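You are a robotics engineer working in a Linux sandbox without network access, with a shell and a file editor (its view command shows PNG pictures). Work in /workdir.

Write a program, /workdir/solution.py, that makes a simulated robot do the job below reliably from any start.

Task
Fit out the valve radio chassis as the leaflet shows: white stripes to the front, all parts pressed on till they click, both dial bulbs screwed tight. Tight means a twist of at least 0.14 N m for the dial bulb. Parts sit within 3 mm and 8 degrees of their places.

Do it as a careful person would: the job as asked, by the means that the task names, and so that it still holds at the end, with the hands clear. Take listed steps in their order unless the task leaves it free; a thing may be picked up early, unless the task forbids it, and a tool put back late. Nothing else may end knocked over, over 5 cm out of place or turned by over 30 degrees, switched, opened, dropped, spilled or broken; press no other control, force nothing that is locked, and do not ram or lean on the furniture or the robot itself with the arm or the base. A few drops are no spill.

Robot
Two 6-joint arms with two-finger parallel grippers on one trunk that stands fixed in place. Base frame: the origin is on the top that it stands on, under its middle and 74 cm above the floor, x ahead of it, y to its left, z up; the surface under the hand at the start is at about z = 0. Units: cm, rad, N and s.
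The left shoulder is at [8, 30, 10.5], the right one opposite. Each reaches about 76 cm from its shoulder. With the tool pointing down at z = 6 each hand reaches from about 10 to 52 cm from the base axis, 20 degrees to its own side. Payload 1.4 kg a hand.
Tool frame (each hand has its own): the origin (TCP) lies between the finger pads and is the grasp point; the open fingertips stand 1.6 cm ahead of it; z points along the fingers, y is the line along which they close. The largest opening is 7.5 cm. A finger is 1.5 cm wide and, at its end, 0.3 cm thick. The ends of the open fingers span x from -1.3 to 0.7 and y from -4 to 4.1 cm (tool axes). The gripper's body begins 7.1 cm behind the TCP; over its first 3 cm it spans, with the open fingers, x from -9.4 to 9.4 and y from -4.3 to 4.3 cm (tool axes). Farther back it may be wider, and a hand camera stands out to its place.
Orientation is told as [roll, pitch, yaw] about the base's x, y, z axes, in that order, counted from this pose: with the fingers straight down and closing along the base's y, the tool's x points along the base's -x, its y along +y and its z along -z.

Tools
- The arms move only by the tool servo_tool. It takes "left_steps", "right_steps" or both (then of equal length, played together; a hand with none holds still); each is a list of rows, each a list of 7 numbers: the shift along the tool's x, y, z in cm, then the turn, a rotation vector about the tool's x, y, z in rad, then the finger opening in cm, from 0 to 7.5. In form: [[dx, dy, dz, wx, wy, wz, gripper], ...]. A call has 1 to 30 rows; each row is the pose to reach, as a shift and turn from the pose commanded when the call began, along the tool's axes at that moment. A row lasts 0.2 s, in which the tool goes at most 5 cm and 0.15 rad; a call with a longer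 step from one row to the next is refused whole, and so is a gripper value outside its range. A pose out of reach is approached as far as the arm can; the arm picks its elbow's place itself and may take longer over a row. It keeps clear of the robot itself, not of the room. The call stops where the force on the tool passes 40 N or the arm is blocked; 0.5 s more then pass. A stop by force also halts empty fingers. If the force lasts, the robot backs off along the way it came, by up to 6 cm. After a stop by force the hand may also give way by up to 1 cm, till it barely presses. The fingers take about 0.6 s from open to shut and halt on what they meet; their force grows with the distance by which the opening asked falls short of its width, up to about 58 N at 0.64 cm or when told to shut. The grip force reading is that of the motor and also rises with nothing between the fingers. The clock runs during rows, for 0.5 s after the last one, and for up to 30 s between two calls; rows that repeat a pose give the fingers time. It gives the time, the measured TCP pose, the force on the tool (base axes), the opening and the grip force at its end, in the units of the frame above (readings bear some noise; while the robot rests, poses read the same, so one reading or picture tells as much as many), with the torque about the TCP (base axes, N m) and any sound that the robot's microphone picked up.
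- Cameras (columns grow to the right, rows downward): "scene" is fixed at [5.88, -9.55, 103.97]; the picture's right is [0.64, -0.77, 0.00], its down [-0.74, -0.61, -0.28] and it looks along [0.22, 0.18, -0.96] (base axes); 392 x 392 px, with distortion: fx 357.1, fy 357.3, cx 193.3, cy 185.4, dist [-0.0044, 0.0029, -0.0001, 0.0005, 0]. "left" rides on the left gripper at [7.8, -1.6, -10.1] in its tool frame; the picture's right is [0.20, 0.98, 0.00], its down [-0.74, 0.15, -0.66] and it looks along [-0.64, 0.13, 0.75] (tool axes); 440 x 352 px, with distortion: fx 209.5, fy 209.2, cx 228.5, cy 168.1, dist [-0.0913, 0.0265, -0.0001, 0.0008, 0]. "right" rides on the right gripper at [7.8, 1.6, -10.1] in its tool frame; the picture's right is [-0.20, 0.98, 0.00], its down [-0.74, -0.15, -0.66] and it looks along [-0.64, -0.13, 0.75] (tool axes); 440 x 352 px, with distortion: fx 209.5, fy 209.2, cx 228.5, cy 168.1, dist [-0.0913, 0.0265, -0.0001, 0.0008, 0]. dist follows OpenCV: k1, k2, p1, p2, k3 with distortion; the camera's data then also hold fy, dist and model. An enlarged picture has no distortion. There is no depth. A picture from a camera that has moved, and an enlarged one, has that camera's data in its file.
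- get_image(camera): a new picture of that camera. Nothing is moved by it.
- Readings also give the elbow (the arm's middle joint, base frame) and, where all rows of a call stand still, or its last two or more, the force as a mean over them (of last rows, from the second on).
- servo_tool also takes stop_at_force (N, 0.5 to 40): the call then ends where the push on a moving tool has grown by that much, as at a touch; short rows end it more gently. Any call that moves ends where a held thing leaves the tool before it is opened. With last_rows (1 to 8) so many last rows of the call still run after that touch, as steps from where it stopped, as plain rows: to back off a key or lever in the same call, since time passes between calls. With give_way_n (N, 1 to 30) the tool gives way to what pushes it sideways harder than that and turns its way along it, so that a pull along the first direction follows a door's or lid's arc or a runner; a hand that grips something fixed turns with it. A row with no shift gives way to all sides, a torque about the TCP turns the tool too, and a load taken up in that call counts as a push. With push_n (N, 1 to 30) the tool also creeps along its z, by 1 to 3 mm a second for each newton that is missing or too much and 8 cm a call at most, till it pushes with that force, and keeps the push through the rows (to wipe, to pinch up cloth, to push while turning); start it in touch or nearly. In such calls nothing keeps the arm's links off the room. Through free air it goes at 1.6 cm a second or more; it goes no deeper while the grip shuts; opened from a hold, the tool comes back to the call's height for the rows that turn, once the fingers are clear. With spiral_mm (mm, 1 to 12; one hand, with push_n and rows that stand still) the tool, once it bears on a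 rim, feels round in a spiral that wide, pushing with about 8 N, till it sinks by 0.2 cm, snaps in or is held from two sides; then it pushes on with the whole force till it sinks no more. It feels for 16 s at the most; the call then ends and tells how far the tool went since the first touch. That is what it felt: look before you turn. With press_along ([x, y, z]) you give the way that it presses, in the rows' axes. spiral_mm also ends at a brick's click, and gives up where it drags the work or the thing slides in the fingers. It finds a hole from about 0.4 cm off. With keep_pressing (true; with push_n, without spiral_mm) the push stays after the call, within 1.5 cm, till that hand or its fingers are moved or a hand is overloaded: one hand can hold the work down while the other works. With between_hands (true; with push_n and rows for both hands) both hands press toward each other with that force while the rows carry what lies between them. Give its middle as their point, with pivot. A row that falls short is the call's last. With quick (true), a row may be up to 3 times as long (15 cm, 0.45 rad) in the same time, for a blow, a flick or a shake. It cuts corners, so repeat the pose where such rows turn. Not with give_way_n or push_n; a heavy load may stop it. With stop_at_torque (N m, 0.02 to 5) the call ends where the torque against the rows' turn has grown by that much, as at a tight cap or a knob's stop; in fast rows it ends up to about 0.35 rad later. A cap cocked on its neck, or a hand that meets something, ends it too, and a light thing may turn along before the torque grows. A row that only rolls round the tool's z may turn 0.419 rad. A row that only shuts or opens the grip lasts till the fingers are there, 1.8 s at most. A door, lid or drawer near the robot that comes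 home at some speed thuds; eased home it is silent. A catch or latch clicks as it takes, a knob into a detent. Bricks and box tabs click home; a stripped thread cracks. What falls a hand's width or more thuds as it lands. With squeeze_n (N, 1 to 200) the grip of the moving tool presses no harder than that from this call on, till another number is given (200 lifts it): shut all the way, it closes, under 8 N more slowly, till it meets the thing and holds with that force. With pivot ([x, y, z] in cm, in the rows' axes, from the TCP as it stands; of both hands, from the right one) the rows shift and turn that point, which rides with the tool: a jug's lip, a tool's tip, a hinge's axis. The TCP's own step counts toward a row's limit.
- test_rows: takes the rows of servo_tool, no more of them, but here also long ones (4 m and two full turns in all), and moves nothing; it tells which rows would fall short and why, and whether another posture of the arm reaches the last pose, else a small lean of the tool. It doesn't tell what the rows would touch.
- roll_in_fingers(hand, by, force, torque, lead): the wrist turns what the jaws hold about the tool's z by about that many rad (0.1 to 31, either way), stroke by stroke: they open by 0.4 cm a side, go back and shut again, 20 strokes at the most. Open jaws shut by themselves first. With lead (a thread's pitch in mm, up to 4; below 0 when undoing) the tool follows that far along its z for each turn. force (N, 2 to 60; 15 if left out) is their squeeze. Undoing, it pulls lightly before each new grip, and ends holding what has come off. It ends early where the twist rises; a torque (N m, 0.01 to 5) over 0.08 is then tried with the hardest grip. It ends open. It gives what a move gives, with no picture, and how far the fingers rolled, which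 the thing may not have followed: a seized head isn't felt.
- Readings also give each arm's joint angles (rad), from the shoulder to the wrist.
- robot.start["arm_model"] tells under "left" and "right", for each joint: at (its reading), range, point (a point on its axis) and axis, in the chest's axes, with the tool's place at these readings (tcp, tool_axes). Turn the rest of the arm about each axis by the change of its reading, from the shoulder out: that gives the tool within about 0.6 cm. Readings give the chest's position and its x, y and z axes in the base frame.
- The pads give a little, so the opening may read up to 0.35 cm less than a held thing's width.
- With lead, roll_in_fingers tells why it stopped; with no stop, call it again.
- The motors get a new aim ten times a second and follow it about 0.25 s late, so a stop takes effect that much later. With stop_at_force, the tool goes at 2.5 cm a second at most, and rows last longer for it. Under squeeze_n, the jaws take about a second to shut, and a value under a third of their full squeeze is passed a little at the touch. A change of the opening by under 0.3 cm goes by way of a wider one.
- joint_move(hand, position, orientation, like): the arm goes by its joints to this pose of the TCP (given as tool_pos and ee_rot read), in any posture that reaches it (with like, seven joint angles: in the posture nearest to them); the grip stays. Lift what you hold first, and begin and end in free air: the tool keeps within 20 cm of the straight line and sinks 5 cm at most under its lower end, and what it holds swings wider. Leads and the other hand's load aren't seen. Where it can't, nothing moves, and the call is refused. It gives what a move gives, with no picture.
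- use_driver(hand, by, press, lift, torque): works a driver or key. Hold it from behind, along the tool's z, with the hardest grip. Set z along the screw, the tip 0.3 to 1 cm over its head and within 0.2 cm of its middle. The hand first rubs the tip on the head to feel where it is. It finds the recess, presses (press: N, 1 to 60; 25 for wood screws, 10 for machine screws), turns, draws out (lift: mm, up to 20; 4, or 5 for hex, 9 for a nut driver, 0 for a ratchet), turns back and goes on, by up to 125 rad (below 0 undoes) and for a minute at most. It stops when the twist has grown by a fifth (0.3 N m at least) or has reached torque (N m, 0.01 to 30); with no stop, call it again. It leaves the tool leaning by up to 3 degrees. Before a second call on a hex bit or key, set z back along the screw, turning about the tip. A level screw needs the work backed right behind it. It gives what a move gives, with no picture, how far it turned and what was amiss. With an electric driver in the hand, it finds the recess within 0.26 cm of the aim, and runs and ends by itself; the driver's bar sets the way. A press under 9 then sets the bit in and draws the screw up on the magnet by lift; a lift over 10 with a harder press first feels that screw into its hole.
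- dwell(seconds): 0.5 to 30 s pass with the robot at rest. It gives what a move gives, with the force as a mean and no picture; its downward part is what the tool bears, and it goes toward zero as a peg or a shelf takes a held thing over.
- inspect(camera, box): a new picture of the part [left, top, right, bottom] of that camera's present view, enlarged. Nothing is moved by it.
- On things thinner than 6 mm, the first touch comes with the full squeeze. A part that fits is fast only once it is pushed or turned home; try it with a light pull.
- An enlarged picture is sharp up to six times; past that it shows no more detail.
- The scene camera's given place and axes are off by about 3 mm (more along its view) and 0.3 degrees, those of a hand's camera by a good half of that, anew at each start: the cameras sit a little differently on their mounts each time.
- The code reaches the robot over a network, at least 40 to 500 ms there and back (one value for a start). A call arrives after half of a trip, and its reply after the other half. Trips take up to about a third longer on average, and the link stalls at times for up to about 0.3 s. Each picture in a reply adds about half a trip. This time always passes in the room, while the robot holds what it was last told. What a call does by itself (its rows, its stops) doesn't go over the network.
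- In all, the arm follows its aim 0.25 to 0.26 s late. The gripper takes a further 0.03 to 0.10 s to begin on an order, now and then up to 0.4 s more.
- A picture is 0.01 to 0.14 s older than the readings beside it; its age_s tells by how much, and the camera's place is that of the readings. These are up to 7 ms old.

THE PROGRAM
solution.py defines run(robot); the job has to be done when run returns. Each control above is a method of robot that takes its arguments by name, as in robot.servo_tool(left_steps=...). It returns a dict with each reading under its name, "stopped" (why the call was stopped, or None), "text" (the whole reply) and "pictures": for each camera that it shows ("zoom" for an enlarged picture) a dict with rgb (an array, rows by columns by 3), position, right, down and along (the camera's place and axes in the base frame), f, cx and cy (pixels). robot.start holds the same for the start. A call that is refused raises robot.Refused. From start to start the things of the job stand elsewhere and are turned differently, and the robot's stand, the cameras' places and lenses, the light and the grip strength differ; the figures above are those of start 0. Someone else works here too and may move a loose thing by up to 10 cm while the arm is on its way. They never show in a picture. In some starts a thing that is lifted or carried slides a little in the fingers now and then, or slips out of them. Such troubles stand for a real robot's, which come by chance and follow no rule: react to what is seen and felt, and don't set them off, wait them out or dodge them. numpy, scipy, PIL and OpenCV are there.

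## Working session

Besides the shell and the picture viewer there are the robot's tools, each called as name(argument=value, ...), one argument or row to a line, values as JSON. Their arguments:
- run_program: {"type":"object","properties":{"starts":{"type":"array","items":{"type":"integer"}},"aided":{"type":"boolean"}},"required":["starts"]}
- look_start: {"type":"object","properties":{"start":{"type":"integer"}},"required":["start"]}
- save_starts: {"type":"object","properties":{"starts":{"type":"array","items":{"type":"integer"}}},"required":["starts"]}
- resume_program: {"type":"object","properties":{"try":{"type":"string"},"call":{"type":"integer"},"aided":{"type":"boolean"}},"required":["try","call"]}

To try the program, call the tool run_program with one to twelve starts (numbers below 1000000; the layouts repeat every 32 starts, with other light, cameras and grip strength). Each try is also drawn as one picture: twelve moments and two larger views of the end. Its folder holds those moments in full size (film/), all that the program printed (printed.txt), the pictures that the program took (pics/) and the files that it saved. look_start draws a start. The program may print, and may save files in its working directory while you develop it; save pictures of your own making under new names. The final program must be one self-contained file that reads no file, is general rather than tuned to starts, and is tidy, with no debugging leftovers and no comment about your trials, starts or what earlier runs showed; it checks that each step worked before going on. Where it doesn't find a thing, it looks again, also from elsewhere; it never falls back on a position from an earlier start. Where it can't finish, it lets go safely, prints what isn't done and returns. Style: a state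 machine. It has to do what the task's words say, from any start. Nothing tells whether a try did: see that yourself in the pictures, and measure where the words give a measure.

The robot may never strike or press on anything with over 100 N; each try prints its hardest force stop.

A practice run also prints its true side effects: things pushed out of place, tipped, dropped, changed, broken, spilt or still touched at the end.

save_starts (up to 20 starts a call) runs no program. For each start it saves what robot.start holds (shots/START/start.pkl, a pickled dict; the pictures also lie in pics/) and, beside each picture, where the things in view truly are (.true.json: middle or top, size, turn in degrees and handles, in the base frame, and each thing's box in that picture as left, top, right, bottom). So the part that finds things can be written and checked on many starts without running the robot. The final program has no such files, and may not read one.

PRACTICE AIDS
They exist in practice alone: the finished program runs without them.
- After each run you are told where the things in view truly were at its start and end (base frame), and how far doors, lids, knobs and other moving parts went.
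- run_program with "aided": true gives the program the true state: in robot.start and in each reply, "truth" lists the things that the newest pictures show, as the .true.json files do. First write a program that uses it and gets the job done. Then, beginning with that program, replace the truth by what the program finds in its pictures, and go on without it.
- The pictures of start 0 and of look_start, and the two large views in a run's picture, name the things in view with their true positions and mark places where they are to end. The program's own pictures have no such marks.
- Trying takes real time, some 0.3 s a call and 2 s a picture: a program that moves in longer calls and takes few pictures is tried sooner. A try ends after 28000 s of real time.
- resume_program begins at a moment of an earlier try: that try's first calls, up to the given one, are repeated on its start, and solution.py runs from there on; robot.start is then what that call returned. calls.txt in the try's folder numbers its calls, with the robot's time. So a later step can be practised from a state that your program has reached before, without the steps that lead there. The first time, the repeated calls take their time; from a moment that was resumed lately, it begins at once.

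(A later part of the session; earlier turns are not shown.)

```bash
cd /workdir && cat src/h_job.py
```

```text
# ---------------------------------------------------------------- the job
class State(Enum):
    (FIND_CHASSIS, CALIBRATE, SURVEY, SEARCH, CHOOSE, INSPECT, PLAN, APPROACH, GRIP, CARRY, SET_DOWN, INSERT, PRESS, RELEASE,
     SCREW, CHECK, RECOVER, PUT_BY, FINISH, DONE) = range(20)


MOST_TRIES, MOST_MISHAPS, AWKWARD = 12, 60, 12
BULB_PINCH, BULB_SQUEEZE, BULB_TIGHT = 1.1, 45, 0.15


class Task:
    """One place on the chassis that has to be filled."""

    def __init__(self, kind, place):
        self.kind, self.place, self.tries, self.part = kind, place, 0, None
        self.tight = self.done = False


def upward(points):
    return np.c_[points, np.tile(EZ, (len(points), 1))]


class Fitter:
    """The state machine. Each state is the method of its name, and returns the state that comes next."""

    def __init__(self, robot):
        self.robot, self.bench = robot, Bench()
        self.arms = [Arm(robot, side) for side in ("left", "right")]
        self.tasks = [Task(kind, place) for step in STEPS for kind, place in step]
        self.arm, self.views, self.mishaps, self.lost_at = self.arms[0], [], 0, None
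        self.task = self.part = self.course = self.grip_number = self.origin = None
        self.hold = self.first_hold = self.held_width = None
        self.goal = self.plank = self.posture = None
        self.setbacks = 0
        self.seated = self.in_the_way = False

    def run(self):
        state = State.FIND_CHASSIS
        while state is not State.DONE:
            try:
                state = getattr(self, state.name.lower())()
            except (Mishap, self.robot.Refused) as mishap:
                print(f"{state.name.lower()}: {mishap}")
                self.mishaps += 1
                state = State.DONE if state is State.FINISH else State.RECOVER if self.mishaps < MOST_MISHAPS + 5 else State.FINISH
        for task in self.tasks:
            if not task.done:
                print(f"Not done: the {task.kind.name} at {task.place[:2]} on the chassis.")

    # getting about
    def other(self, arm):
        return self.arms[arm is self.arms[0]]

    def room(self, arm, skip=None):
        other = self.other(arm)
        return Room(self.bench.bulk(skip) + other.bulk(other.parking))

    def plan_for(self, part, seat):
        return Plan(part, seat, self.bench, {arm: self.room(arm, part) for arm in self.arms})

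    def travel(self, arm, goal, room, load=NO_LOAD):
        """Moves an arm along a clear way; tells whether there was one."""
        way = route(arm, room, goal, arm.width, load)
        if way is not None:
            self.arm = arm
            arm.follow(*way)
            if not arm.aim_known or np.abs(arm.aim - arm.joints).max() > 0.028:
                arm.renew_aim()
        return way is not None

    def park(self, arm):
        other = self.other(arm)
        return arm.parked() or self.travel(arm, arm.parking, Room(self.bench.bulk() + other.bulk(other.joints)))

    def go(self, arm, goal):
        return self.park(self.other(arm)) and self.travel(arm, goal, self.room(arm))

    def look_out(self, arms, spots, needs, near, skip=None):
        """Takes a camera to where it best shows the spots that need looking at. Tells how well it shows each."""
        offers, solids = [], self.bench.solids(skip)
        for arm in arms:
            ease = arm.novelty * (1 if self.other(arm).parked() else 0.6)
            ease = ease / (1 + 0.1 * np.linalg.norm((arm.lookouts - arm.joints) * JOINT_COSTS, axis=1))
            worth = np.concatenate([arm.sight(q, spots, near) @ needs for q in np.array_split(arm.lookouts, 1 + len(spots) // 80)])
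            best = np.argsort(-worth * ease)[:300]
            best = best[arm.clearance(self.room(arm), arm.lookouts[best], 7.5).min(1) > 1.6][:10 + 1500 // len(spots)]
            eyes = (arm.hand(arm.lookouts[best]) @ CAMERA_MOUNT[arm.side])[:, :3, 3]
            for k, eye, seen in zip(best, eyes, arm.sight(arm.lookouts[best], spots, near)):
                seen[seen > 0] *= ~solids.hide(eye, spots[seen > 0, :3] + 0.2 * spots[seen > 0, 3:6])
                offers.append((seen @ needs * ease[k], arm, arm.lookouts[k], seen))
        for _, arm, q, seen in sorted(offers, key=lambda offer: -offer[0])[:6]:
            arm.novelty *= 1 - 0.8 * kinship(arm.lookouts, q, 0.7)
            if self.go(arm, q):
                return seen
        raise Mishap("no way to a place to look from")

    def come_down(self, q, opening):
        """Lowers the open hand around a thing, and stops if it lands on something."""
        arm = self.arm
        rungs = way_out(arm, self.room(arm), q, opening)[0][::-1]
        arm.follow(rungs[:1], 0.4, opening, rest=1)
        arm.settle(arm.hand(rungs[0]), within=0.15, tries=2)
        halts = sorted({0, *range(max(len(rungs) - 4, 0), len(rungs))})
        for first, last in zip(halts, halts[1:]):
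            arm.glide(dense(rungs[first:last + 1], 0.018), 0.22)
            if arm.hand()[2, 3] > arm.hand(rungs[last])[2, 3] + 0.9:
                raise Mishap("the hand met something on its way down")
        arm.settle(arm.hand(q), tries=3)
        if arm.hand()[2, 3] > arm.hand(q)[2, 3] + 0.25:
            raise Mishap("the hand doesn't get all the way down")

    def let_go(self, opening):
        """Opens the hand a little, raises it clear and opens it wide."""
        arm = self.arm
        arm.follow([arm.joints], 0.2)
        arm.grip(opening)
        self.hold = None
        rungs = way_out(arm, self.room(arm), arm.joints, opening)[0]
        arm.glide(dense(rungs, 0.01), 0.22)
        arm.grip(7.5)
        if not arm.aim_known:
            arm.renew_aim()

    # seeing
    def take_in(self, shape, fit, T, view, blockers, own=np.zeros((6, 6))):
        """Shares out between a thing's pose and the hand's what a picture shows them to be off. Gives the thing's pose."""
        arm = self.arm
        if fit.surprise > 3:
            arm.distrust(min(0.01 * fit.surprise ** 2, 0.5))
        fit = fit_shape(shape, fit.T, [view], arm.uncertainty(T[:3, 3]) + own, (3, 2), blockers, T)
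        T = arm.learn(fit, T, own)
        arm.aimed(view)
        return T

    def blockers(self, skip=None, chassis=True):
        if self.hold is not None:
            self.part.T = self.arm.hand() @ self.hold
        return self.bench.solids(skip, chassis)

    def sight_chassis(self, view, reach=40):
        """Learns from the chassis in a picture where the hand truly is; tells whether it was seen."""
        T, blockers = self.bench.chassis, self.blockers(chassis=False)
        fit = search_shape(CHASSIS, [T], view, 3 * self.arm.uncertainty(T[:3, 3]), reach, blockers, T)
        fit.surprise *= np.sqrt(3)
        seen = fit.score > 0.3 and fit.count > 100 and fit.surprise < 30 * fit.score - 5
        if seen:
            self.take_in(CHASSIS, fit, T, view, blockers)
        return seen

    def follow_chassis(self):
        """Looks whether the chassis has been moved, and with it what is fitted; tells whether it was seen."""
        view, old = self.arm.look(), self.bench.chassis
        if self.sight_chassis(view, 50):
            return True
        guesses = [old @ pose(rot_z(turn), place) for place in grid(-10, 10, -10, 10, 5) for turn in (-0.2, -0.07, 0.07, 0.2)]
        own, blockers = spread((9, 9, 0.01), (0.001, 0.001, 0.3)), self.part.kind.shape.solids.at(self.part.T)
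        fit = search_shape(CHASSIS, guesses, view, own + self.arm.uncertainty(old[:3, 3]), 35, blockers, level=DECK, tries=8)
        if fit.score > 0.3 and fit.count > 150:
            self.bench.chassis = self.take_in(CHASSIS, fit, old, view, blockers, own)
            for part in self.bench.parts:
                part.T = self.bench.chassis @ inv(old) @ part.T if part.fitted else part.T
        return self.bench.chassis is not old

    def sight_thing(self, thing, view, own, reach):
        """Finds a part or a plank near where it is thought to be; tells whether it was seen."""
        shape, blockers = thing.kind.shape, self.blockers(thing)
        prior = 2 * self.arm.uncertainty(thing.T[:3, 3]) + own
        pixels = min(reach * view.focal[0] / np.linalg.norm(thing.T[:3, 3] - view.camera[:3, 3]), 90)
        fit = search_shape(shape, [thing.T], view, prior, pixels, blockers, thing.T, count=300)
        seen = fit.score > 0.22 and fit.count > 40 and fit.surprise < 7
        if seen:
            thing.T = self.take_in(shape, fit, thing.T, view, blockers, own)
        return seen

    def refresh(self, view, point):
        """Corrects the places of the loose things about a point."""
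        for thing in self.bench.things(self.part):
            if not thing.fitted and Room(placed(thing.kind.bulk, shifted(thing.T, 30 * EZ))).clearance(np.r_[point + 30 * EZ, 0], 12) < 11:
                prior = spread((0.6, 0.6, 0.02), (0.002, 0.002, 0.01 if thing in self.bench.furniture or thing.upright() else 0.1))
                fit = fit_shape(thing.kind.shape, thing.T, [view], prior, (9, 6, 4, 3, 2), self.blockers(thing), count=200)
                if fit.score > 0.25 and fit.count > 40:
                    thing.T = fit.T

    def sight_load(self, view):
        """Sees how the part sits in the fingers, which may not be as it did."""
        kind, hand, blockers = self.part.kind, self.arm.hand(), self.blockers(self.part)
        T = hand @ self.first_hold
        about = lever(T[:3, 3] - hand[:3, 3])
        firm = about @ spread((0.15, 0.15, 0.15), (0.015, 0.03, 0.015), hand[:3, :3]) @ about.T + spread(0, (0, 0, 0.04), T[:3, :3])
        fit = fit_shape(kind.shape, hand @ self.hold, [view], firm, (10, 6, 4, 3, 2), blockers, T, 300)
        if fit.score < 0.3 or fit.surprise > 3.5:
            guesses = [hand @ pose(rot_y(turn)) @ self.hold for turn in (0, -0.15, 0.15, -0.3, 0.3, -0.5, 0.5)]
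            slid = search_shape(kind.shape, guesses, view, 25 * firm, 60, blockers, T, tries=4, count=300)
            if slid.score > max(fit.score + 0.05, 0.2):
                fit, self.first_hold = slid, inv(hand) @ slid.T
        if fit.score > 0.15:
            self.hold = inv(hand) @ fit.T

    def sight_goal(self):
        """Looks at the held part and at where it is to go."""
        arm, kind = self.arm, self.part.kind
        if not self.holding():
            raise Mishap(f"the {kind.name} has slipped out")
        points = np.vstack([apply(arm.hand() @ self.hold, [(0, 0, -kind.tail), (0, 0, min(kind.top, 4))]), self.target()[:3, 3]])
        view = arm.look(points, 3.8 if self.seated else 6.5)
        if self.plank:
            seen = self.sight_thing(self.plank, view, spread((0.4, 0.4, 0.02), (0.002, 0.002, 0.015)), 1.5)
        elif self.seated:
            seen = self.sight_chassis(view) or self.follow_chassis()
        else:
            seen = self.target()[2, 3] < DECK or self.sight_chassis(view) or self.sight_chassis(arm.look())
        self.sight_load(arm.aimed(view))
        if kind in BLOCKS and self.setbacks < 2 and pins_side(arm.hand() @ self.hold, view, self.blockers(self.part)) < 0:
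            self.hold, self.first_hold, self.origin = (T @ BLOCK_FLIP for T in (self.hold, self.first_hold, self.origin))
            self.setbacks = 2
            raise Mishap(f"the {kind.name} is held the wrong way round")
        return seen

    def shown(self, arm, postures, part):
        """What share of a part its neighbours leave in the camera's sight from each posture."""
        points, solids = apply(part.T, part.kind.shape.spots[:, :3]), self.bench.solids(part)
        points[:, 2] = np.maximum(points[:, 2], part.middle()[2])
        return np.array([1 - solids.hide(eye, points).mean() for eye in (arm.hand(postures) @ CAMERA_MOUNT[arm.side])[:, :3, 3]])

    def forget_part(self, near):
        """The part is not where it was thought to be."""
        self.bench.parts.remove(self.part)
        self.part, self.hold, self.lost_at = None, None, near
        return State.SEARCH

    # moving what is held
    def holding(self):
        return self.hold is not None and abs(self.arm.width - self.held_width) < 0.8

    def seat(self):
        return self.bench.chassis @ pose(p=self.task.place)

    def base(self):
        return self.plank.T if self.plank else self.bench.chassis if self.seated else np.eye(4)

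    def target(self, height=0.0):
        return shifted(self.base() @ self.goal, height * EZ)

    def height(self):
        """How far the held part is above its goal."""
        return (self.arm.hand() @ self.hold)[2, 3] - self.target()[2, 3]

    def lower(self, height, speed=0.1, push=0.0):
        arm = self.arm
        path = arm.solve(blend(arm.hand(), self.target(height) @ inv(self.hold), np.linspace(0, 1, 7)))[0]
        arm.glide(path, speed, push, self.target()[:3, 3], rest=1)

    def align(self, height):
        arm, tip = self.arm, apply(self.target(height), -self.part.kind.tail * EZ)
        self.lower(height)
        arm.settle(self.target(height) @ inv(self.hold), tip, 0.05)
        if np.linalg.norm(apply(arm.hand() @ self.hold, -self.part.kind.tail * EZ)[:2] - tip[:2]) > 0.5:
            raise Mishap(f"the {self.part.kind.name} can't be brought over its place")

    def stir(self, height, radius):
        """Feels for the holes in a circle while pressing lightly."""
        phase = np.linspace(0, 4 * np.pi, 29)
        swell = np.minimum(np.minimum(phase, phase[::-1]) / 2, 1)
        turns = 0.4 * radius * swell * np.sin(1.5 * phase) * (self.part.kind.turns < AZIMUTHS)
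        shifts = radius * swell[:, None] * rot_z(phase)[:, :, 0]
        path = self.arm.solve(self.target(height) @ pose(rot_z(turns), shifts) @ inv(self.hold))[0]
        self.arm.trace(path, 1.5, self.target()[:3, 3])

    def strokes(self, pinch):
        """The ways to turn a bulb, the best first: an arm and its tool's poses along one stroke."""
        turns, offers = np.arange(-2 * np.pi, 2 * np.pi, 0.1), []
        for arm in self.arms:
            for lean in (0, 0.25, -0.25, 0.5, -0.5):
                tools = pose(rot_z(-turns) @ rot_y(lean) @ TOOL_DOWN, pinch) @ pose(p=-1.15 * EZ)
                q, margin = arm.solve(tools)
                gaps = arm.clearance(self.room(arm, self.part), q, 2.6)
                free = (margin > 0.04) & (gaps.min(-1) > 0.3) & (gaps[:, -1] > 1.1) & (gaps[:, TIP_BALLS:].min(-1) > 0.7)
                for run in np.split(np.arange(len(turns)), np.flatnonzero(np.diff(free)) + 1):
                    if free[run[0]] and len(run) > 5:
                        stroke = run[max(len(run) - 30, 0) // 2:][:30]
                        worth = np.log(len(stroke)) + 0.25 * (arm is self.arm) - 2.5 * abs(lean) - 0.3 * arm.shyness(q[stroke[0]])
                        offers.append((worth, arm, tools[stroke]))
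        return [offer[1:] for offer in sorted(offers, key=lambda offer: -offer[0])]

    # the states
    def find_chassis(self):
        for arm in self.arms:
            self.park(arm)
        fit = seek_chassis(View(self.robot.get_image(camera="scene")["pictures"]["scene"]))
< truncated lines 292-318 >
...= self.bench
        spots = upward(bench.cells(3))
        needs = np.ones(len(spots))
        for _ in range(13):
            needs *= 1 - 0.85 * self.look_out(self.arms, spots, needs, 32)
            self.views.append((self.arm, self.arm.look()))
            self.sight_chassis(self.views[-1][1])
            self.views[-1][1].maps = None
        for arm in self.arms:
            arm.gain[:] = white_balance([view for owner, view in self.views if owner is arm], bench)
        views, self.views = [view for _, view in self.views], []
        for kind in FURNITURE:
            bench.furniture.append(Thing(kind, seek_furniture(kind, views, bench)))
        seek_parts(views, bench)
        bench.surveyed = True
        return State.SEARCH

    def search(self):
        bench = self.bench
        spots = upward(bench.cells(3))
        needs = np.ones(len(spots))
        if self.lost_at is not None:
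            needs = 0.01 + np.exp(-(np.linalg.norm(spots[:, :2] - self.lost_at[:2], axis=1) / 11) ** 2)
        for _ in range(12):
            if not any(map(bench.missing, KIT)):
                break
            needs *= 1 - 0.8 * self.look_out(self.arms, spots, needs, 24)
            view = self.arm.look()
            self.sight_chassis(view)
            seek_parts([view], bench, anywhere=True)
        else:
            bench.mistakes = []
        self.lost_at = None
        return State.CHOOSE

    def choose(self):
        uncovered = [task.place[:2] for task in self.tasks if not task.done and task.kind is not CAN]
        for task in self.tasks:
            if not task.done and task.tries < MOST_TRIES and not (task.kind is CAN and task.place[:2] in uncovered):
                break
        else:
            return State.FINISH
        if self.mishaps >= MOST_MISHAPS:
            return State.FINISH
        if task is not self.task:
            for arm in self.arms:
                arm.novelty[:], arm.troubles = 1, []
        self.task, self.part, self.in_the_way = task, task.part, False
        task.tries += 1
        if task.part:
            return State.SCREW
        loose = [part for part in self.bench.parts if part.kind is task.kind and not part.fitted]
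        if not loose:
            task.tries += 3
            return State.SEARCH
        self.part = min(loose, key=lambda part: np.linalg.norm(part.middle() - self.seat()[:3, 3]))
        return State.INSPECT

    def inspect(self):
        part, kind = self.part, self.part.kind
        spots = upward(part.ends() + kind.radius * EZ)
        if kind.stripe is not None and part.upright():
            turned = part.T @ TURNS[::2]
            spots = np.c_[apply(turned, kind.stripe[1, :3])[:, 0], turned[:, :3, :3] @ kind.stripe[1, 3:]]
        needs, part.stripe_seen = np.ones(len(spots)), False
        for _ in range(6):
            if part.misses >= 2:
                self.bench.mistakes.append((kind, part.middle()))
                return self.forget_part(part.middle())
            needs *= 1 - 0.9 * np.minimum(2 * self.look_out(self.arms, spots, needs, 20, part), 1)
            arm, blockers = self.arm, self.blockers(part)
            wide = arm.look()
            self.sight_chassis(wide)
            view = arm.look(part.ends(), kind.radius + 2.5)
            fit = locate(part, view, self.bench, arm.uncertainty(part.T[:3, 3]))
            if fit.score < 0.2:
                part.misses += 1
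                continue
            part.T = levelled(kind, fit.T)
            if kind in BLOCKS:
                side = pins_side(part.T, view, blockers)
                part.T = part.T @ BLOCK_FLIP if side < 0 else part.T
                if not side and not (part.upright() and part.T[2, 3] > BOARD_TOP - 0.5):
                    part.misses += 0.5
                    continue
            turn = stripe_turn(part, view, blockers) if kind.stripe is not None and part.upright() else None
            if turn is not None:
                part.T, part.stripe_seen = part.T @ pose(rot_z(turn)), True
            if self.sight_thing(part, view, resting(part.T, 1.0), 0.3):
                self.refresh(arm.aimed(wide), part.middle())
                if kind.stripe is None or part.stripe_seen or not part.upright():
                    break
        return State.PLAN

    def plan(self):
        part, seat, parts = self.part, None if self.in_the_way else self.seat(), self.bench.parts
        self.course = self.plan_for(part, seat)
        if self.course.cost > AWKWARD and not self.in_the_way:
            gaps = {other: np.linalg.norm(other.middle() - [part.middle(), seat[:3, 3]], axis=1).min() for other in parts}
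            near = [other for other in sorted(parts, key=gaps.get) if other is not part and not other.fitted and gaps[other] < 14]
            for other in near[:3]:
                parts.remove(other)
                eased = self.plan_for(part, seat).cost < self.course.cost - 4
                parts.append(other)
                if eased and self.plan_for(other, None).cost < AWKWARD:
                    self.part, self.in_the_way = other, True
                    return State.INSPECT
        return State.APPROACH

    def approach(self):
        part, grips = self.part, self.course.grips
        for arm, number in self.course.picks():
            q = arm.solve(part.T @ grips.tools[number])[0]
            rungs, room = way_out(arm, self.room(arm), q, grips.openings[number])
            rungs = ladder(arm, q, np.zeros(3))[len(rungs) - 1:][:5]
            shown = self.shown(arm, rungs, part)
            goals = (arm.solve(T @ grips.tools[number])[0] for T, _, _ in self.course.goals(arm, number)[:3])
            if room > -0.15 and shown.max() > 0.4 and arm.allowed(q) and any(map(arm.allowed, goals)):
                if self.go(arm, rungs[np.argmax(shown - 0.08 * np.arange(len(rungs)))]):
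                    break
            arm.troubles.append(q)
        else:
            self.task.tries += 0.5
            if self.course.cost < np.inf and self.task.tries < MOST_TRIES:
                return State.PLAN
            raise Mishap(f"no way to take hold of the {part.kind.name}")
        self.grip_number, self.posture = number, q
        view = arm.look(part.ends(), part.kind.radius + 2.0)
        if not self.sight_thing(part, view, resting(part.T, 0.2), 2.0) or arm.solve(part.T @ grips.tools[number])[1] < -0.01:
            arm.troubles.append(q)
            return State.CHOOSE
        return State.GRIP

    def grip(self):
        arm, part, grips, number = self.arm, self.part, self.course.grips, self.grip_number
        self.come_down(arm.solve(part.T @ grips.tools[number])[0], grips.openings[number])
        low, lift = arm.hand(), part.kind.lift + 0.2
        arm.grip(0.0)
        self.origin, self.held_width = part.T, arm.width
        part.misses = part.misses + 1 if arm.width < 0.3 else 0
        if abs(arm.width + 0.12 - grips.widths[number]) > (0.45 if number < len(grips.exact) else 1.5):
            raise Mishap(f"the fingers don't have the {part.kind.name} as they should")
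        arm.glide(arm.solve(shifted(low, np.outer(np.linspace(0, lift, 6), EZ)))[0], 0.15, rest=1)
        if arm.hand()[2, 3] - low[2, 3] < 0.5 * lift:
            raise Mishap(f"the {part.kind.name} doesn't come up")
        hold = inv(low) @ part.T
        self.hold = self.first_hold = shifted(hold, -apply(hold, grips.pinches[number])[1] * EY)
        self.setbacks, arm.snapped = 0, False
        return State.CARRY

    def carry(self):
        arm, kind = self.arm, self.part.kind
        room, load = self.room(arm, self.part), moved_balls(self.hold, kind.balls)
        goals = self.course.goals(arm, self.grip_number) if self.setbacks < 2 and self.task.tries < MOST_TRIES else []
        for T, self.seated, self.plank in goals + [(self.origin, False, self.bench.plank_under(kind, self.origin))]:
            self.goal = inv(self.base()) @ T
            heights = (kind.rise if self.seated else kind.tail) + np.array([1.2, 0.8, 0.4])
            q, margins = arm.solve(shifted(T, np.outer(np.r_[heights, 0], EZ)) @ inv(self.hold))
            above, self.posture = q[np.argmax(margins > min(0.01, margins[2] - 1e-6))], q[-1]
            if margins[2:].min() > -0.005 and arm.allowed(q[-1]) and self.travel(arm, above, room, load):
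                return State.INSERT if self.seated or self.plank else State.SET_DOWN
            arm.troubles.append(self.posture)
        raise Mishap(f"no way to carry the {kind.name}")

    def set_down(self):
        if not self.plank:
            if not self.sight_goal() and self.setbacks < 2:
                raise Mishap(f"the place for the {self.part.kind.name} doesn't show")
            self.align(0.5)
        for depth in (0.3, 0.7, 1.1, 1.5, 1.9):
            self.lower(-depth, 0.06)
            if self.height() > 0.3 - depth:
                break
        return State.RELEASE

    def insert(self):
        arm, kind = self.arm, self.part.kind
        rise, entry = (kind.rise, kind.entry) if self.seated else (kind.tail, kind.tail)
        if not self.sight_goal():
            raise Mishap(f"the place for the {kind.name} doesn't show")
        if rise > entry + 1:
            self.align(rise + 0.3)
            self.sight_goal()
            self.align(rise + 0.3)
        for radius in (0.18, 0.35, 0.5):
            self.align(entry + 0.25)
            self.sight_goal()
            self.align(entry + 0.25)
            self.lower(entry - 0.65, 0.04, 1.5)
            caught = entry - (0.16 if kind is BULB else 0.3)
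            if self.height() > caught or kind is BULB:
                self.stir(entry - 0.65, radius)
            if self.height() < caught or arm.snapped:
                return State.PRESS if self.seated and kind is not BULB else State.RELEASE if self.seated else State.SET_DOWN
        raise Mishap(f"the {kind.name} doesn't go in")

    def press(self):
        arm = self.arm
        for push in np.arange(4, self.part.kind.push + 1, 4):
            if not arm.snapped:
                q = arm.solve(self.target(max(self.height() - 0.4, -0.2)) @ inv(self.hold))[0]
                arm.follow([q + arm.give(q, self.target()[:3, 3], push)], 0.2, rest=2)
        return State.RELEASE

    def release(self):
        part = self.part
        part.T = self.target(max(self.height(), 0) if self.seated and not self.arm.snapped else 0)
        if self.seated and part.kind is BULB:
            self.task.part, part.fitted = part, True
        elif self.seated and self.arm.snapped and self.height() < 0.4:
            self.task.done = part.fitted = True
        self.let_go(self.held_width + FINGER_PLAY)
        return State.CHECK if self.seated and part.kind is not BULB else State.CHOOSE

    def screw(self):
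        seat = self.seat()
        for arm, tools in self.strokes(seat[:3, 3] + BULB_PINCH * EZ)[:8]:
            self.posture, end = arm.solve(tools[[0, -1]])[0]
            if arm.allowed(self.posture) and arm.allowed(end) and self.go(arm, way_out(arm, self.room(arm), self.posture, 2.6)[0][-1]):
                break
        else:
            raise Mishap("no room to turn the dial bulb")
        view = arm.look(self.part.ends(), 4.5)
        self.sight_chassis(view)
        if not self.sits(view, 0.7):
            self.task.part, self.task.tight, self.part.fitted = None, False, False
            return State.CHOOSE
        self.come_down(arm.solve(tools[0])[0], 2.6)
        task, twists = self.task, [0.05]
        for _ in range(int(260 / len(tools)) + 4):
            arm.grip(0.0, BULB_SQUEEZE)
            if not 1.1 < arm.width < 1.52:
                raise Mishap("the fingers don't have the dial bulb as they should")
            stroke = tools[:12] if task.tight else tools
            arm.glide(arm.solve(stroke)[0], 0.95, 2.0, seat[:3, 3], rest=1)
            was_tight, task.tight = task.tight, arm.twist > np.median(twists) + BULB_TIGHT
            if was_tight and task.tight:
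                task.done, self.part.T = True, shifted(seat, -0.2 * EZ)
                self.let_go(2.6)
                return State.CHOOSE
            if task.tight:
                arm.follow([arm.joints], 0.2)
            else:
                twists.append(arm.twist)
            arm.grip(2.6)
            arm.glide(arm.solve(stroke[::-1])[0], 1.0)
            arm.settle(tools[0], within=0.1, tries=2)
        raise Mishap("the dial bulb doesn't get tight")

    def sits(self, view, within):
        """Whether a picture shows the part on its seat, no higher than so much."""
        part, seat = self.part, self.seat()
        fit = fit_shape(part.kind.shape, part.T, [view], spread((0.05, 0.05, 0.3), 0.03), (8, 5, 3, 2), self.blockers(part), count=300)
        return fit.score > 0.15 and fit.T[2, 3] - seat[2, 3] < within

    def check(self):
        if not self.task.done:
            view = self.arm.look(self.part.ends(), 4.5)
            self.sight_chassis(view)
            self.task.done = self.part.fitted = bool(self.arm.snapped and self.sits(view, 0.3))
        if not self.task.done:
            self.arm.troubles.append(self.posture)
        return State.CHOOSE

    def recover(self):
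        arm = self.arm
        if not self.bench.surveyed:
            self.bench.furniture = []
            return State.FIND_CHASSIS
        if self.posture is not None:
            arm.troubles.append(self.posture)
        arm.play([arm.aim] * 2)
        if self.holding():
            self.setbacks += 1
            if self.seated and arm.snapped:
                return State.RELEASE
            if self.setbacks > 4:
                return State.PUT_BY
            arm.follow(ladder(arm, arm.joints, np.zeros(3))[:3], 0.2)
            return State.CARRY
        dropped = self.hold is not None
        if arm.opening < 7.4:
            self.let_go(max(arm.width + 0.6, min(self.held_width or 0, 4)))
        elif not arm.aim_known:
            arm.follow(ladder(arm, arm.joints, np.zeros(3))[:4], 0.2)
            arm.renew_aim()
        if dropped:
            self.bench.dropped.add(self.part.kind)
            return self.forget_part(arm.hand()[:3, 3])
        return State.CHOOSE

    def put_by(self):
        """Lowers a part that can't be carried anywhere onto what is under it."""
        arm = self.arm
        for _ in range(40):
            lower = shifted(arm.hand(), -0.8 * EZ)
            arm.glide(arm.solve(blend(arm.hand(), lower, np.linspace(0, 1, 3)))[0], 0.1, rest=1)
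            if arm.hand()[2, 3] > lower[2, 3] + 0.5:
                break
        self.part.T = arm.hand() @ self.hold
        self.let_go(self.held_width + FINGER_PLAY)
        return State.CHOOSE

    def finish(self):
        if self.holding():
            self.put_by()
        elif self.arm.opening < 7.4:
            self.let_go(max(self.arm.width + 0.6, 2.6))
        for arm in sorted(self.arms, key=lambda arm: arm is not self.arm):
            self.park(arm)
        return State.DONE


def run(robot):
    Fitter(robot).run()
```

```bash
cd /workdir && sed -n 288,320p src/h_job.py; cat src/g_plan.py; cat exp/t91.py; cat exp/t92.py; cat sub.py
```

```text
    def find_chassis(self):
        for arm in self.arms:
            self.park(arm)
        fit = seek_chassis(View(self.robot.get_image(camera="scene")["pictures"]["scene"]))
        spots = upward(grid(15, 40, -30, 55, 4, DECK))
        needs = np.ones(len(spots))
        for _ in range(8):
            if fit.score > 0.38 and fit.count > 150:
                self.bench.chassis = fit.T
                return State.CALIBRATE
            needs *= 1 - 0.8 * self.look_out(self.arms, spots, needs, 35)
            fit = seek_chassis(self.arm.look())
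        return State.FINISH

    def calibrate(self):
        spots, self.views = upward(apply(self.bench.chassis, grid(-8, 8, -14, 14, 4, SOCKET_TOP))), []
        for arm in self.arms:
            nears = [30, 20, 15]
            for _ in range(6):
                if nears:
                    self.look_out([arm], spots, np.ones(len(spots)), nears[0])
                    view = arm.look()
                    if self.sight_chassis(view, 70 if len(nears) == 3 else 50):
                        self.views.append((arm, view))
                        nears.pop(0)
            if len(nears) == 3:
                raise Mishap(f"the {arm.side} hand doesn't see the chassis")
        return State.SURVEY

    def survey(self):
        bench = self.bench
        spots = upward(bench.cells(3))
        needs = np.ones(len(spots))


# ---------------------------------------------------------------- how to take a part to its seat
LEANS = np.radians([0, 10, 20, 30, 40, 44, 48, 55, 70, 90, 110, 130, 138])
FINGER_PLAY, STOP_COST = 0.9, 1.5
SLACK = np.r_[np.full(TIP_BALLS, 0.12), np.full(2 * len(FINGER_BALLS) - TIP_BALLS, 0.25), np.full(len(BODY_BALLS) + 9, 0.6), 0.15]


class Grips:
    """Tool poses on a kind of part. The exact ones come first; the rough ones only serve to fetch it from where it lies."""

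    def __init__(self, kind):
        ways = [(lean, height, back) for lean in np.r_[LEANS, -LEANS[1:]] for height in kind.heights for back in kind.backs]
        count, period = len(kind.widths), len(kind.widths) // kind.turns
        way, azimuth = np.divmod(np.arange(len(ways) * count), count)
        lean, height, back = np.array(ways)[way].T
        exact = pose(rot_z(azimuth * 2 * np.pi / count) @ rot_y(-lean) @ TOOL_DOWN, np.outer(height, EZ)) @ pose(p=np.outer(-back, EZ))
        rough, widths, openings, costs = self.rough(kind)
        self.exact = np.arange(len(exact))
        self.tools = np.concatenate([exact, rough])
        self.pinches = np.r_[np.outer(height, EZ), rough[:, :3, 3]]
        self.widths = np.r_[kind.widths[azimuth], widths]
        self.openings = np.r_[kind.widths[azimuth] + FINGER_PLAY, openings]
        self.costs = np.r_[0.3 * (back - kind.backs[0]), costs]
        # Grips that the part's symmetry makes alike share a key.
        self.keys = np.r_[way * period + azimuth % period, len(ways) * period + np.arange(len(rough))]

    @staticmethod
    def rough(kind, count=9000):
        rng = np.random.default_rng(0)
        centres, across, widths = (np.array(column)[np.arange(count) % len(column)] for column in zip(*kind.pinches))
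        across = across * rng.choice([-1, 1], (count, 1))
        tilt, skew, cant, side = (rng.uniform(-1, 1, (4, count)) * [[1.0], [0.45], [0.15 if kind.turns == 2 else 0.4], [0.3]])
        back, play = rng.uniform(0.3, 1.35, count), rng.uniform(0.5, 2.0, count)
        upright = np.stack([np.cross(across, EX), across, np.tile(EX, (count, 1))], -1)
        R = upright @ rot(np.outer(cant, EX)) @ rot_z(skew) @ rot_y(tilt)
        tools = pose(R, centres) @ pose(p=np.c_[np.zeros(count), side, -back])
        own = Room(placed(kind.bulk, pose(p=20 * EZ)))
        gaps = own.clearance(moved_balls(shifted(tools, 20 * EZ), fingers_at(widths + play))).min(-1)
        costs = 0.6 + 1.5 * np.abs(skew) + 0.4 * back + np.exp(-np.maximum(gaps, 0) / 0.2)
        return (column[gaps > 0.12] for column in (tools, widths, widths + play, costs))


grips_on = lru_cache(None)(Grips)


class Holds:
    """All the ways in which the hands can hold a part at some places with some of its grips, each with its cost."""

    def __init__(self, kind, places, among, rise, rooms, push=0.0):
        grips = grips_on(kind)
        ups = places[:, 2, :3].astype(np.float32)
        sideways, upward = (ups @ grips.tools[among, :3, axis].T.astype(np.float32) for axis in (1, 2))
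        level = (np.abs(sideways) < 0.2) | (among >= len(grips.exact))
        free_below = (places[:, 2, 3:] > SOCKET_TOP) | (len(places) == 1)
        pairs = np.argwhere(level & (upward < np.where(free_below, -0.05, -0.55)))
        found = [np.zeros((0, 10))]
        for number, (arm, room) in enumerate(rooms.items()):
            for chunk in np.array_split(pairs, 1 + len(pairs) // 3000):
                place, grip = chunk[:, 0], among[chunk[:, 1]]
                tools = places[place] @ grips.tools[grip]
                near = inverse(arm.side, tools)[1] > -0.2
                place, grip, tools = place[near], grip[near], tools[near]
                q, margin = arm.solve(tools)
                margin = np.minimum(margin, arm.solve(shifted(tools, rise * EZ))[1])
                place, grip, tools, q, margin = (column[margin > 0.025] for column in (place, grip, tools, q, margin))
                gaps = arm.clearance(room, q, grips.openings[grip], T=shifted(tools, -0.015 * push * EZ)) - SLACK
                if push:
                    gaps[:, -1] = np.minimum(gaps[:, -1], arm.guard(q + arm.give(q, places[place, :3, 3], push)))
                gap = gaps.min(-1)
                cost = (grips.costs[grip] + 0.9 * np.arccos(np.minimum(-tools[:, 2, 2], 1)) + 2 * np.abs(tools[:, 2, 1])
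                        + 0.3 * np.abs(q[:, 4]) + 0.08 * np.abs(q[:, 5]) + np.exp(-margin / 0.08) + np.exp(-np.maximum(gap, -1) / 0.25)
                        + 4 * np.exp(-np.maximum(gaps[:, -1], -1) / 0.6) + arm.shyness(q))
                found.append(np.c_[place, grip, np.full(len(q), number), cost, q][gap > -0.25])
        found = np.vstack(found)
        self.place, self.grip, self.arm = found[:, :3].T.astype(int)
        self.places, self.cost, self.q = places, found[:, 3], found[:, 4:]
        self.key, self.key_count = 2 * grips.keys[self.grip] + self.arm, 2 * grips.keys.max() + 2

    def least_by_key(self, costs):
        least = np.full(self.key_count, np.inf)
        np.minimum.at(least, self.key, costs)
        return least

    def least_by_place(self, costs):
        least = np.full(len(self.places), np.inf)
        np.minimum.at(least, self.place, costs)
        return least


def free_spots(part, bench, count=14):
    """Open places on the mat, handy for both arms if may be."""
    cells = bench.cells(2.5)
    size = max(part.kind.radius, (part.kind.top + part.kind.tail) / 2) + 1.5
    inside = (apply(inv(bench.chassis), cells)[:, 1] < 34 - size) & (cells[:, 0] > size - 2) & (np.linalg.norm(cells, axis=1) > 14)
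    cells = cells[inside & (bench.level(cells) == 0)] * (1, 1, 0)
    around = cells[:, None] + np.vstack([share * size * circle(12) for share in (0, 0.5, 1)]) + 1.2 * EZ
    cells = cells[Room(bench.bulk(part)).clearance(np.dstack([around, np.zeros(around.shape[:2])])).min(1) > 0.9]
    reach = np.array([np.linalg.norm(cells - base, axis=1) for base in ARM_BASE.values()])
    costs, spots = np.abs(reach - 34).min(0) + 0.3 * np.clip(reach.max(0) - 45, 0, 15), []
    while len(spots) < count and np.isfinite(costs.min(initial=np.inf)):
        spots.append(cells[np.argmin(costs)])
        costs[np.linalg.norm(cells - spots[-1], axis=1) < 5.5] = np.inf
    return np.array(spots).reshape(-1, 3)


def resting_places(part, bench):
    """Poses in which the part can be put down, and for each the plank in whose holes it then sits, if any."""
    kind, spots = part.kind, free_spots(part, bench)[:, None]
    turns = pose(rot_z(np.arange(6) * np.pi / 3))[:6 if kind.turns == 1 else 1]
    places = list(shifted(kind.rests(True) @ turns, spots).reshape(-1, 4, 4)) if kind.stands else []
    if not part.upright():
        places += list(shifted(kind.rests(False), spots).reshape(-1, 4, 4))
    room = Room(bench.bulk(part))
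    if kind in BLOCKS:
        # A block that lies high can be taken from low down, and so be stood up with less lean.
        tops = [apply(thing.T, grid(-12, 12, 0, 0, 6, BOARD_TOP)) for thing in bench.furniture if thing.kind.top]
        for spot in np.vstack(tops + [apply(bench.chassis, (7.4, -13.0, TRANSFORMER_TOP))]):
            if room.clearance(np.r_[spot + 4 * EZ, 3.5]) > 0 and room.clearance(np.c_[spot + EZ + 2.6 * circle(8), np.zeros(8)]).min() > 0.5:
                places += list(shifted(kind.rests(False), spot))
    planks = [None] * len(places)
    for plank in (thing for thing in bench.furniture if thing.kind is kind.holes[0]):
        for T in plank.T @ pose(p=[(x, y, BOARD_TOP) for x, y in kind.holes[1]]):
            if room.clearance(moved_balls(shifted(T, 0.4 * EZ), np.c_[kind.radius * circle(8) + EZ, np.zeros(8)])).min() > 0.3:
                places, planks = places + list(T @ turns), planks + [plank] * len(turns)
    return np.array(places).reshape(-1, 4, 4), planks


class Plan:
    """Ways to take a part to its seat, at once or by putting it down between grips; with no seat, out of the way."""

    def __init__(self, part, seat, bench, rooms):
        self.part, self.seat, self.bench, self.rooms, self.arms = part, seat, bench, rooms, list(rooms)
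        kind = part.kind
        self.grips = grips_on(kind)
        among = self.grips.exact if part.upright() else np.arange(len(self.grips.tools))
        self.starts = Holds(kind, part.T[None], among, kind.lift, rooms)
        self.seats = Holds(kind, np.reshape([] if seat is None else seat, (-1, 4, 4)), self.grips.exact, kind.rise + 0.4, rooms, 0.7 * kind.push)
        self.stops, self.planks, self.stop_costs = None, [], None
        self.direct = bool(kind.stripe is None or part.stripe_seen)
        self.finishing = self.seats.least_by_key(self.seats.cost)
        self.costs = self.starts.cost + (self.finishing[self.starts.key] if self.direct else np.inf)
        if len(self.costs) and self.costs.min() > 3.5:
            self.costs = np.minimum(self.costs, self.starts.cost + self.weigh_stops()[self.starts.key])
        self.cost = self.costs.min(initial=np.inf)

    def weigh_stops(self):
        """For each way of holding: the least cost of going on by way of a stop."""
        kind, (places, self.planks) = self.part.kind, resting_places(self.part, self.bench)
        among = np.union1d(self.grips.exact, self.starts.grip[np.argsort(self.starts.cost)[:30]])
        stops = self.stops = Holds(kind, places, among, kind.lift, self.rooms)
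        direct = (places[stops.place, 2, 2] > 0.7) | (kind.stripe is None)
        stopping = np.full(stops.key_count, np.inf)
        for _ in range(3):
            onward = np.minimum(np.where(direct, self.finishing[stops.key], np.inf), stopping[stops.key])
            value = stops.least_by_place(stops.cost + onward) if self.seat is not None else self.nuisance(places)
            self.stop_costs = stops.cost + STOP_COST + value[stops.place]
            stopping = stops.least_by_key(self.stop_costs)
        return stopping

    def nuisance(self, places):
        """How much the part would still be in the way at these places."""
        return 20 * np.exp(-np.linalg.norm(places[:, :2, 3] - self.part.T[:2, 3], axis=1) / 4) + 2 * (places[:, 2, 2] < 0.7)

    def picks(self):
        """The best ways to take hold of the part, unlike one another: arm and number of the grip."""
        starts, costs = self.starts, self.costs.copy()
        for _ in range(min(np.isfinite(costs).sum(), 30)):
            k = np.argmin(costs)
            if costs[k] > self.cost + 3:
                return
            yield self.arms[starts.arm[k]], starts.grip[k]
            costs += 0.7 * kinship(starts.q, starts.q[k], 0.3) * (starts.arm == starts.arm[k])
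            costs[k] = np.inf

    def goals(self, arm, grip):
        """The best poses to take the part to in this grip; each with whether it is the seat, and with its plank."""
        key, offers = 2 * self.grips.keys[grip] + self.arms.index(arm), []
        for holds in [self.seats] * self.direct + [self.stops] * (self.stops is not None):
            seated = holds is self.seats
            costs = holds.cost if seated else self.stop_costs
            for k in np.flatnonzero((holds.key == key) & np.isfinite(costs)):
                T = holds.places[holds.place[k]] @ self.grips.tools[holds.grip[k]] @ inv(self.grips.tools[grip])
                shyness = arm.shyness(arm.solve(T @ self.grips.tools[grip])[0]) if arm.troubles else 0
                offers.append((costs[k] + shyness, T, seated, None if seated else self.planks[holds.place[k]]))
        return [offer[1:] for offer in sorted(offers, key=lambda offer: offer[0])[:12]]
# replay the first locate of every INSPECT
exec(open('/workdir/exp/tl.py').read())
import re
TR={'red valve':'red valve','gold valve':'gold valve','clear valve':'clear glass valve','black valve':'black valve','capacitor':'blue capacitor','brown knob':'brown fluted knob','black knob':'black fluted knob','orange block':'fuse plug','cream block':'voltage plug'}
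cases=[]
for n in map(int,sys.argv[2:]):
    L=load(sys.argv[1],n); txt=open('/workdir/runs/%s_start%d/out.txt'%(sys.argv[1],n)).read()
    for name,call,v0,body in re.findall(r'^INSPECT (.*?) t\d+ call (\d+) view (\d+) cpu \d+\n(.*?)(?=^[A-Z])',txt,re.S|re.M):
        nxt=txt[txt.index(body)+len(body):][:6] if body else ''
        for d in L:
            if d.get('name')=='inspect' and d['n']>int(v0) and (d['n']-int(v0))%2==0:
                if d['n']>int(v0)+2 and ('view %d\n'%d['n']) not in body: break
                sn=[e for e in L if e['name']=='snap' and e['call']<=int(call)][-1]
                cases.append(dict(start=n,view=d,snap=sn,name=name,next=nxt))
pickle.dump(cases,open('/workdir/tmp/insp_%s.pk'%sys.argv[1],'wb')); print(len(cases))
exec(open('/workdir/exp/tl.py').read())
TR={'clear valve':'clear glass valve','capacitor':'blue capacitor','brown knob':'brown fluted knob','black knob':'black fluted knob','orange block':'fuse plug','cream block':'voltage plug'}
cases=pickle.load(open('/workdir/tmp/insp_025.pk','rb'))
print(cases[0]['view']['truth'][:2])
for c in cases:
    d=c['view']; v=toview(d); b=restore(c['snap']); kind=KN[c['name']]
    loose=[p for p in b.parts if not p.fitted]
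    part=min(loose,key=lambda p:np.linalg.norm(v.project(p.ends().mean(0))[0]-v.size/2)+(200 if p.kind is not kind else 0)); kind=part.kind
    arm=arms[d['side']=='right']; arm.joints=d['joints']; doubt=arm.uncertainty(part.T[:3,3]); bl=b.solids(part)
    reach=min(1.6*v.focal[0]/np.linalg.norm(part.middle()-v.camera[:3,3]),90)
    turned = shifted(np.roll(TURNS, 6, 0) @ shifted(part.T, -part.middle()), part.middle())
    same=[[part.T]] if part.upright() else np.split(turned,2)
    fit=max((search_shape(kind.shape,g,v,doubt+resting(g[0],.8),reach,bl,count=300) for g in same),key=Fit.merit); e=fit.score
    sh=appraise(kind,fit,v,bl)
    tr=[np.linalg.norm(np.array(t.get('middle',[0,0,0]))[:2]-apply(fit.T,kind.middle)[:2]) for t in d['truth'] or [] if t['name']==TR.get(kind.name,kind.name)]
    if fit.score<.3: print(c['start'],d['n'],kind.name,'up' if part.upright() else 'ly','edge %.2f all %.2f n%d seen %.2f surprise %.1f'%(e,fit.score,fit.count,sh,fit.surprise),'moved %.1f'%np.linalg.norm(fit.T[:3,3]-part.T[:3,3]),'true %.1f'%min(tr,default=-1),c['next'])
def sub(path, old, new, count=1):
    path = path if '/' in path else [f for f in __import__('glob').glob('/workdir/src/*.py') if f.split('/')[-1].startswith(path)][0]
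    s=open(path).read()
    assert s.count(old)>=1, (path, old)
    assert count!=1 or s.count(old)==1, ('many',path, old)
    open(path,'w').write(s.replace(old,new))
def redo(path, name, new):
    "replaces the def of that name"
    import re,glob
    path=[f for f in glob.glob('/workdir/src/*.py') if f.split('/')[-1].startswith(path)][0]
    s=open(path).read(); m=list(re.finditer(r'^( *)def %s\('%name,s,re.M)); assert len(m)==1,(name,len(m)); m=m[0]
    e=re.compile(r'\n\n+(?= {0,%d}\S)'%len(m.group(1))).search(s,m.start()); end=e.start() if e else len(s.rstrip('\n'))
    open(path,'w').write(s[:m.start()]+new.strip('\n')+s[end:])
```

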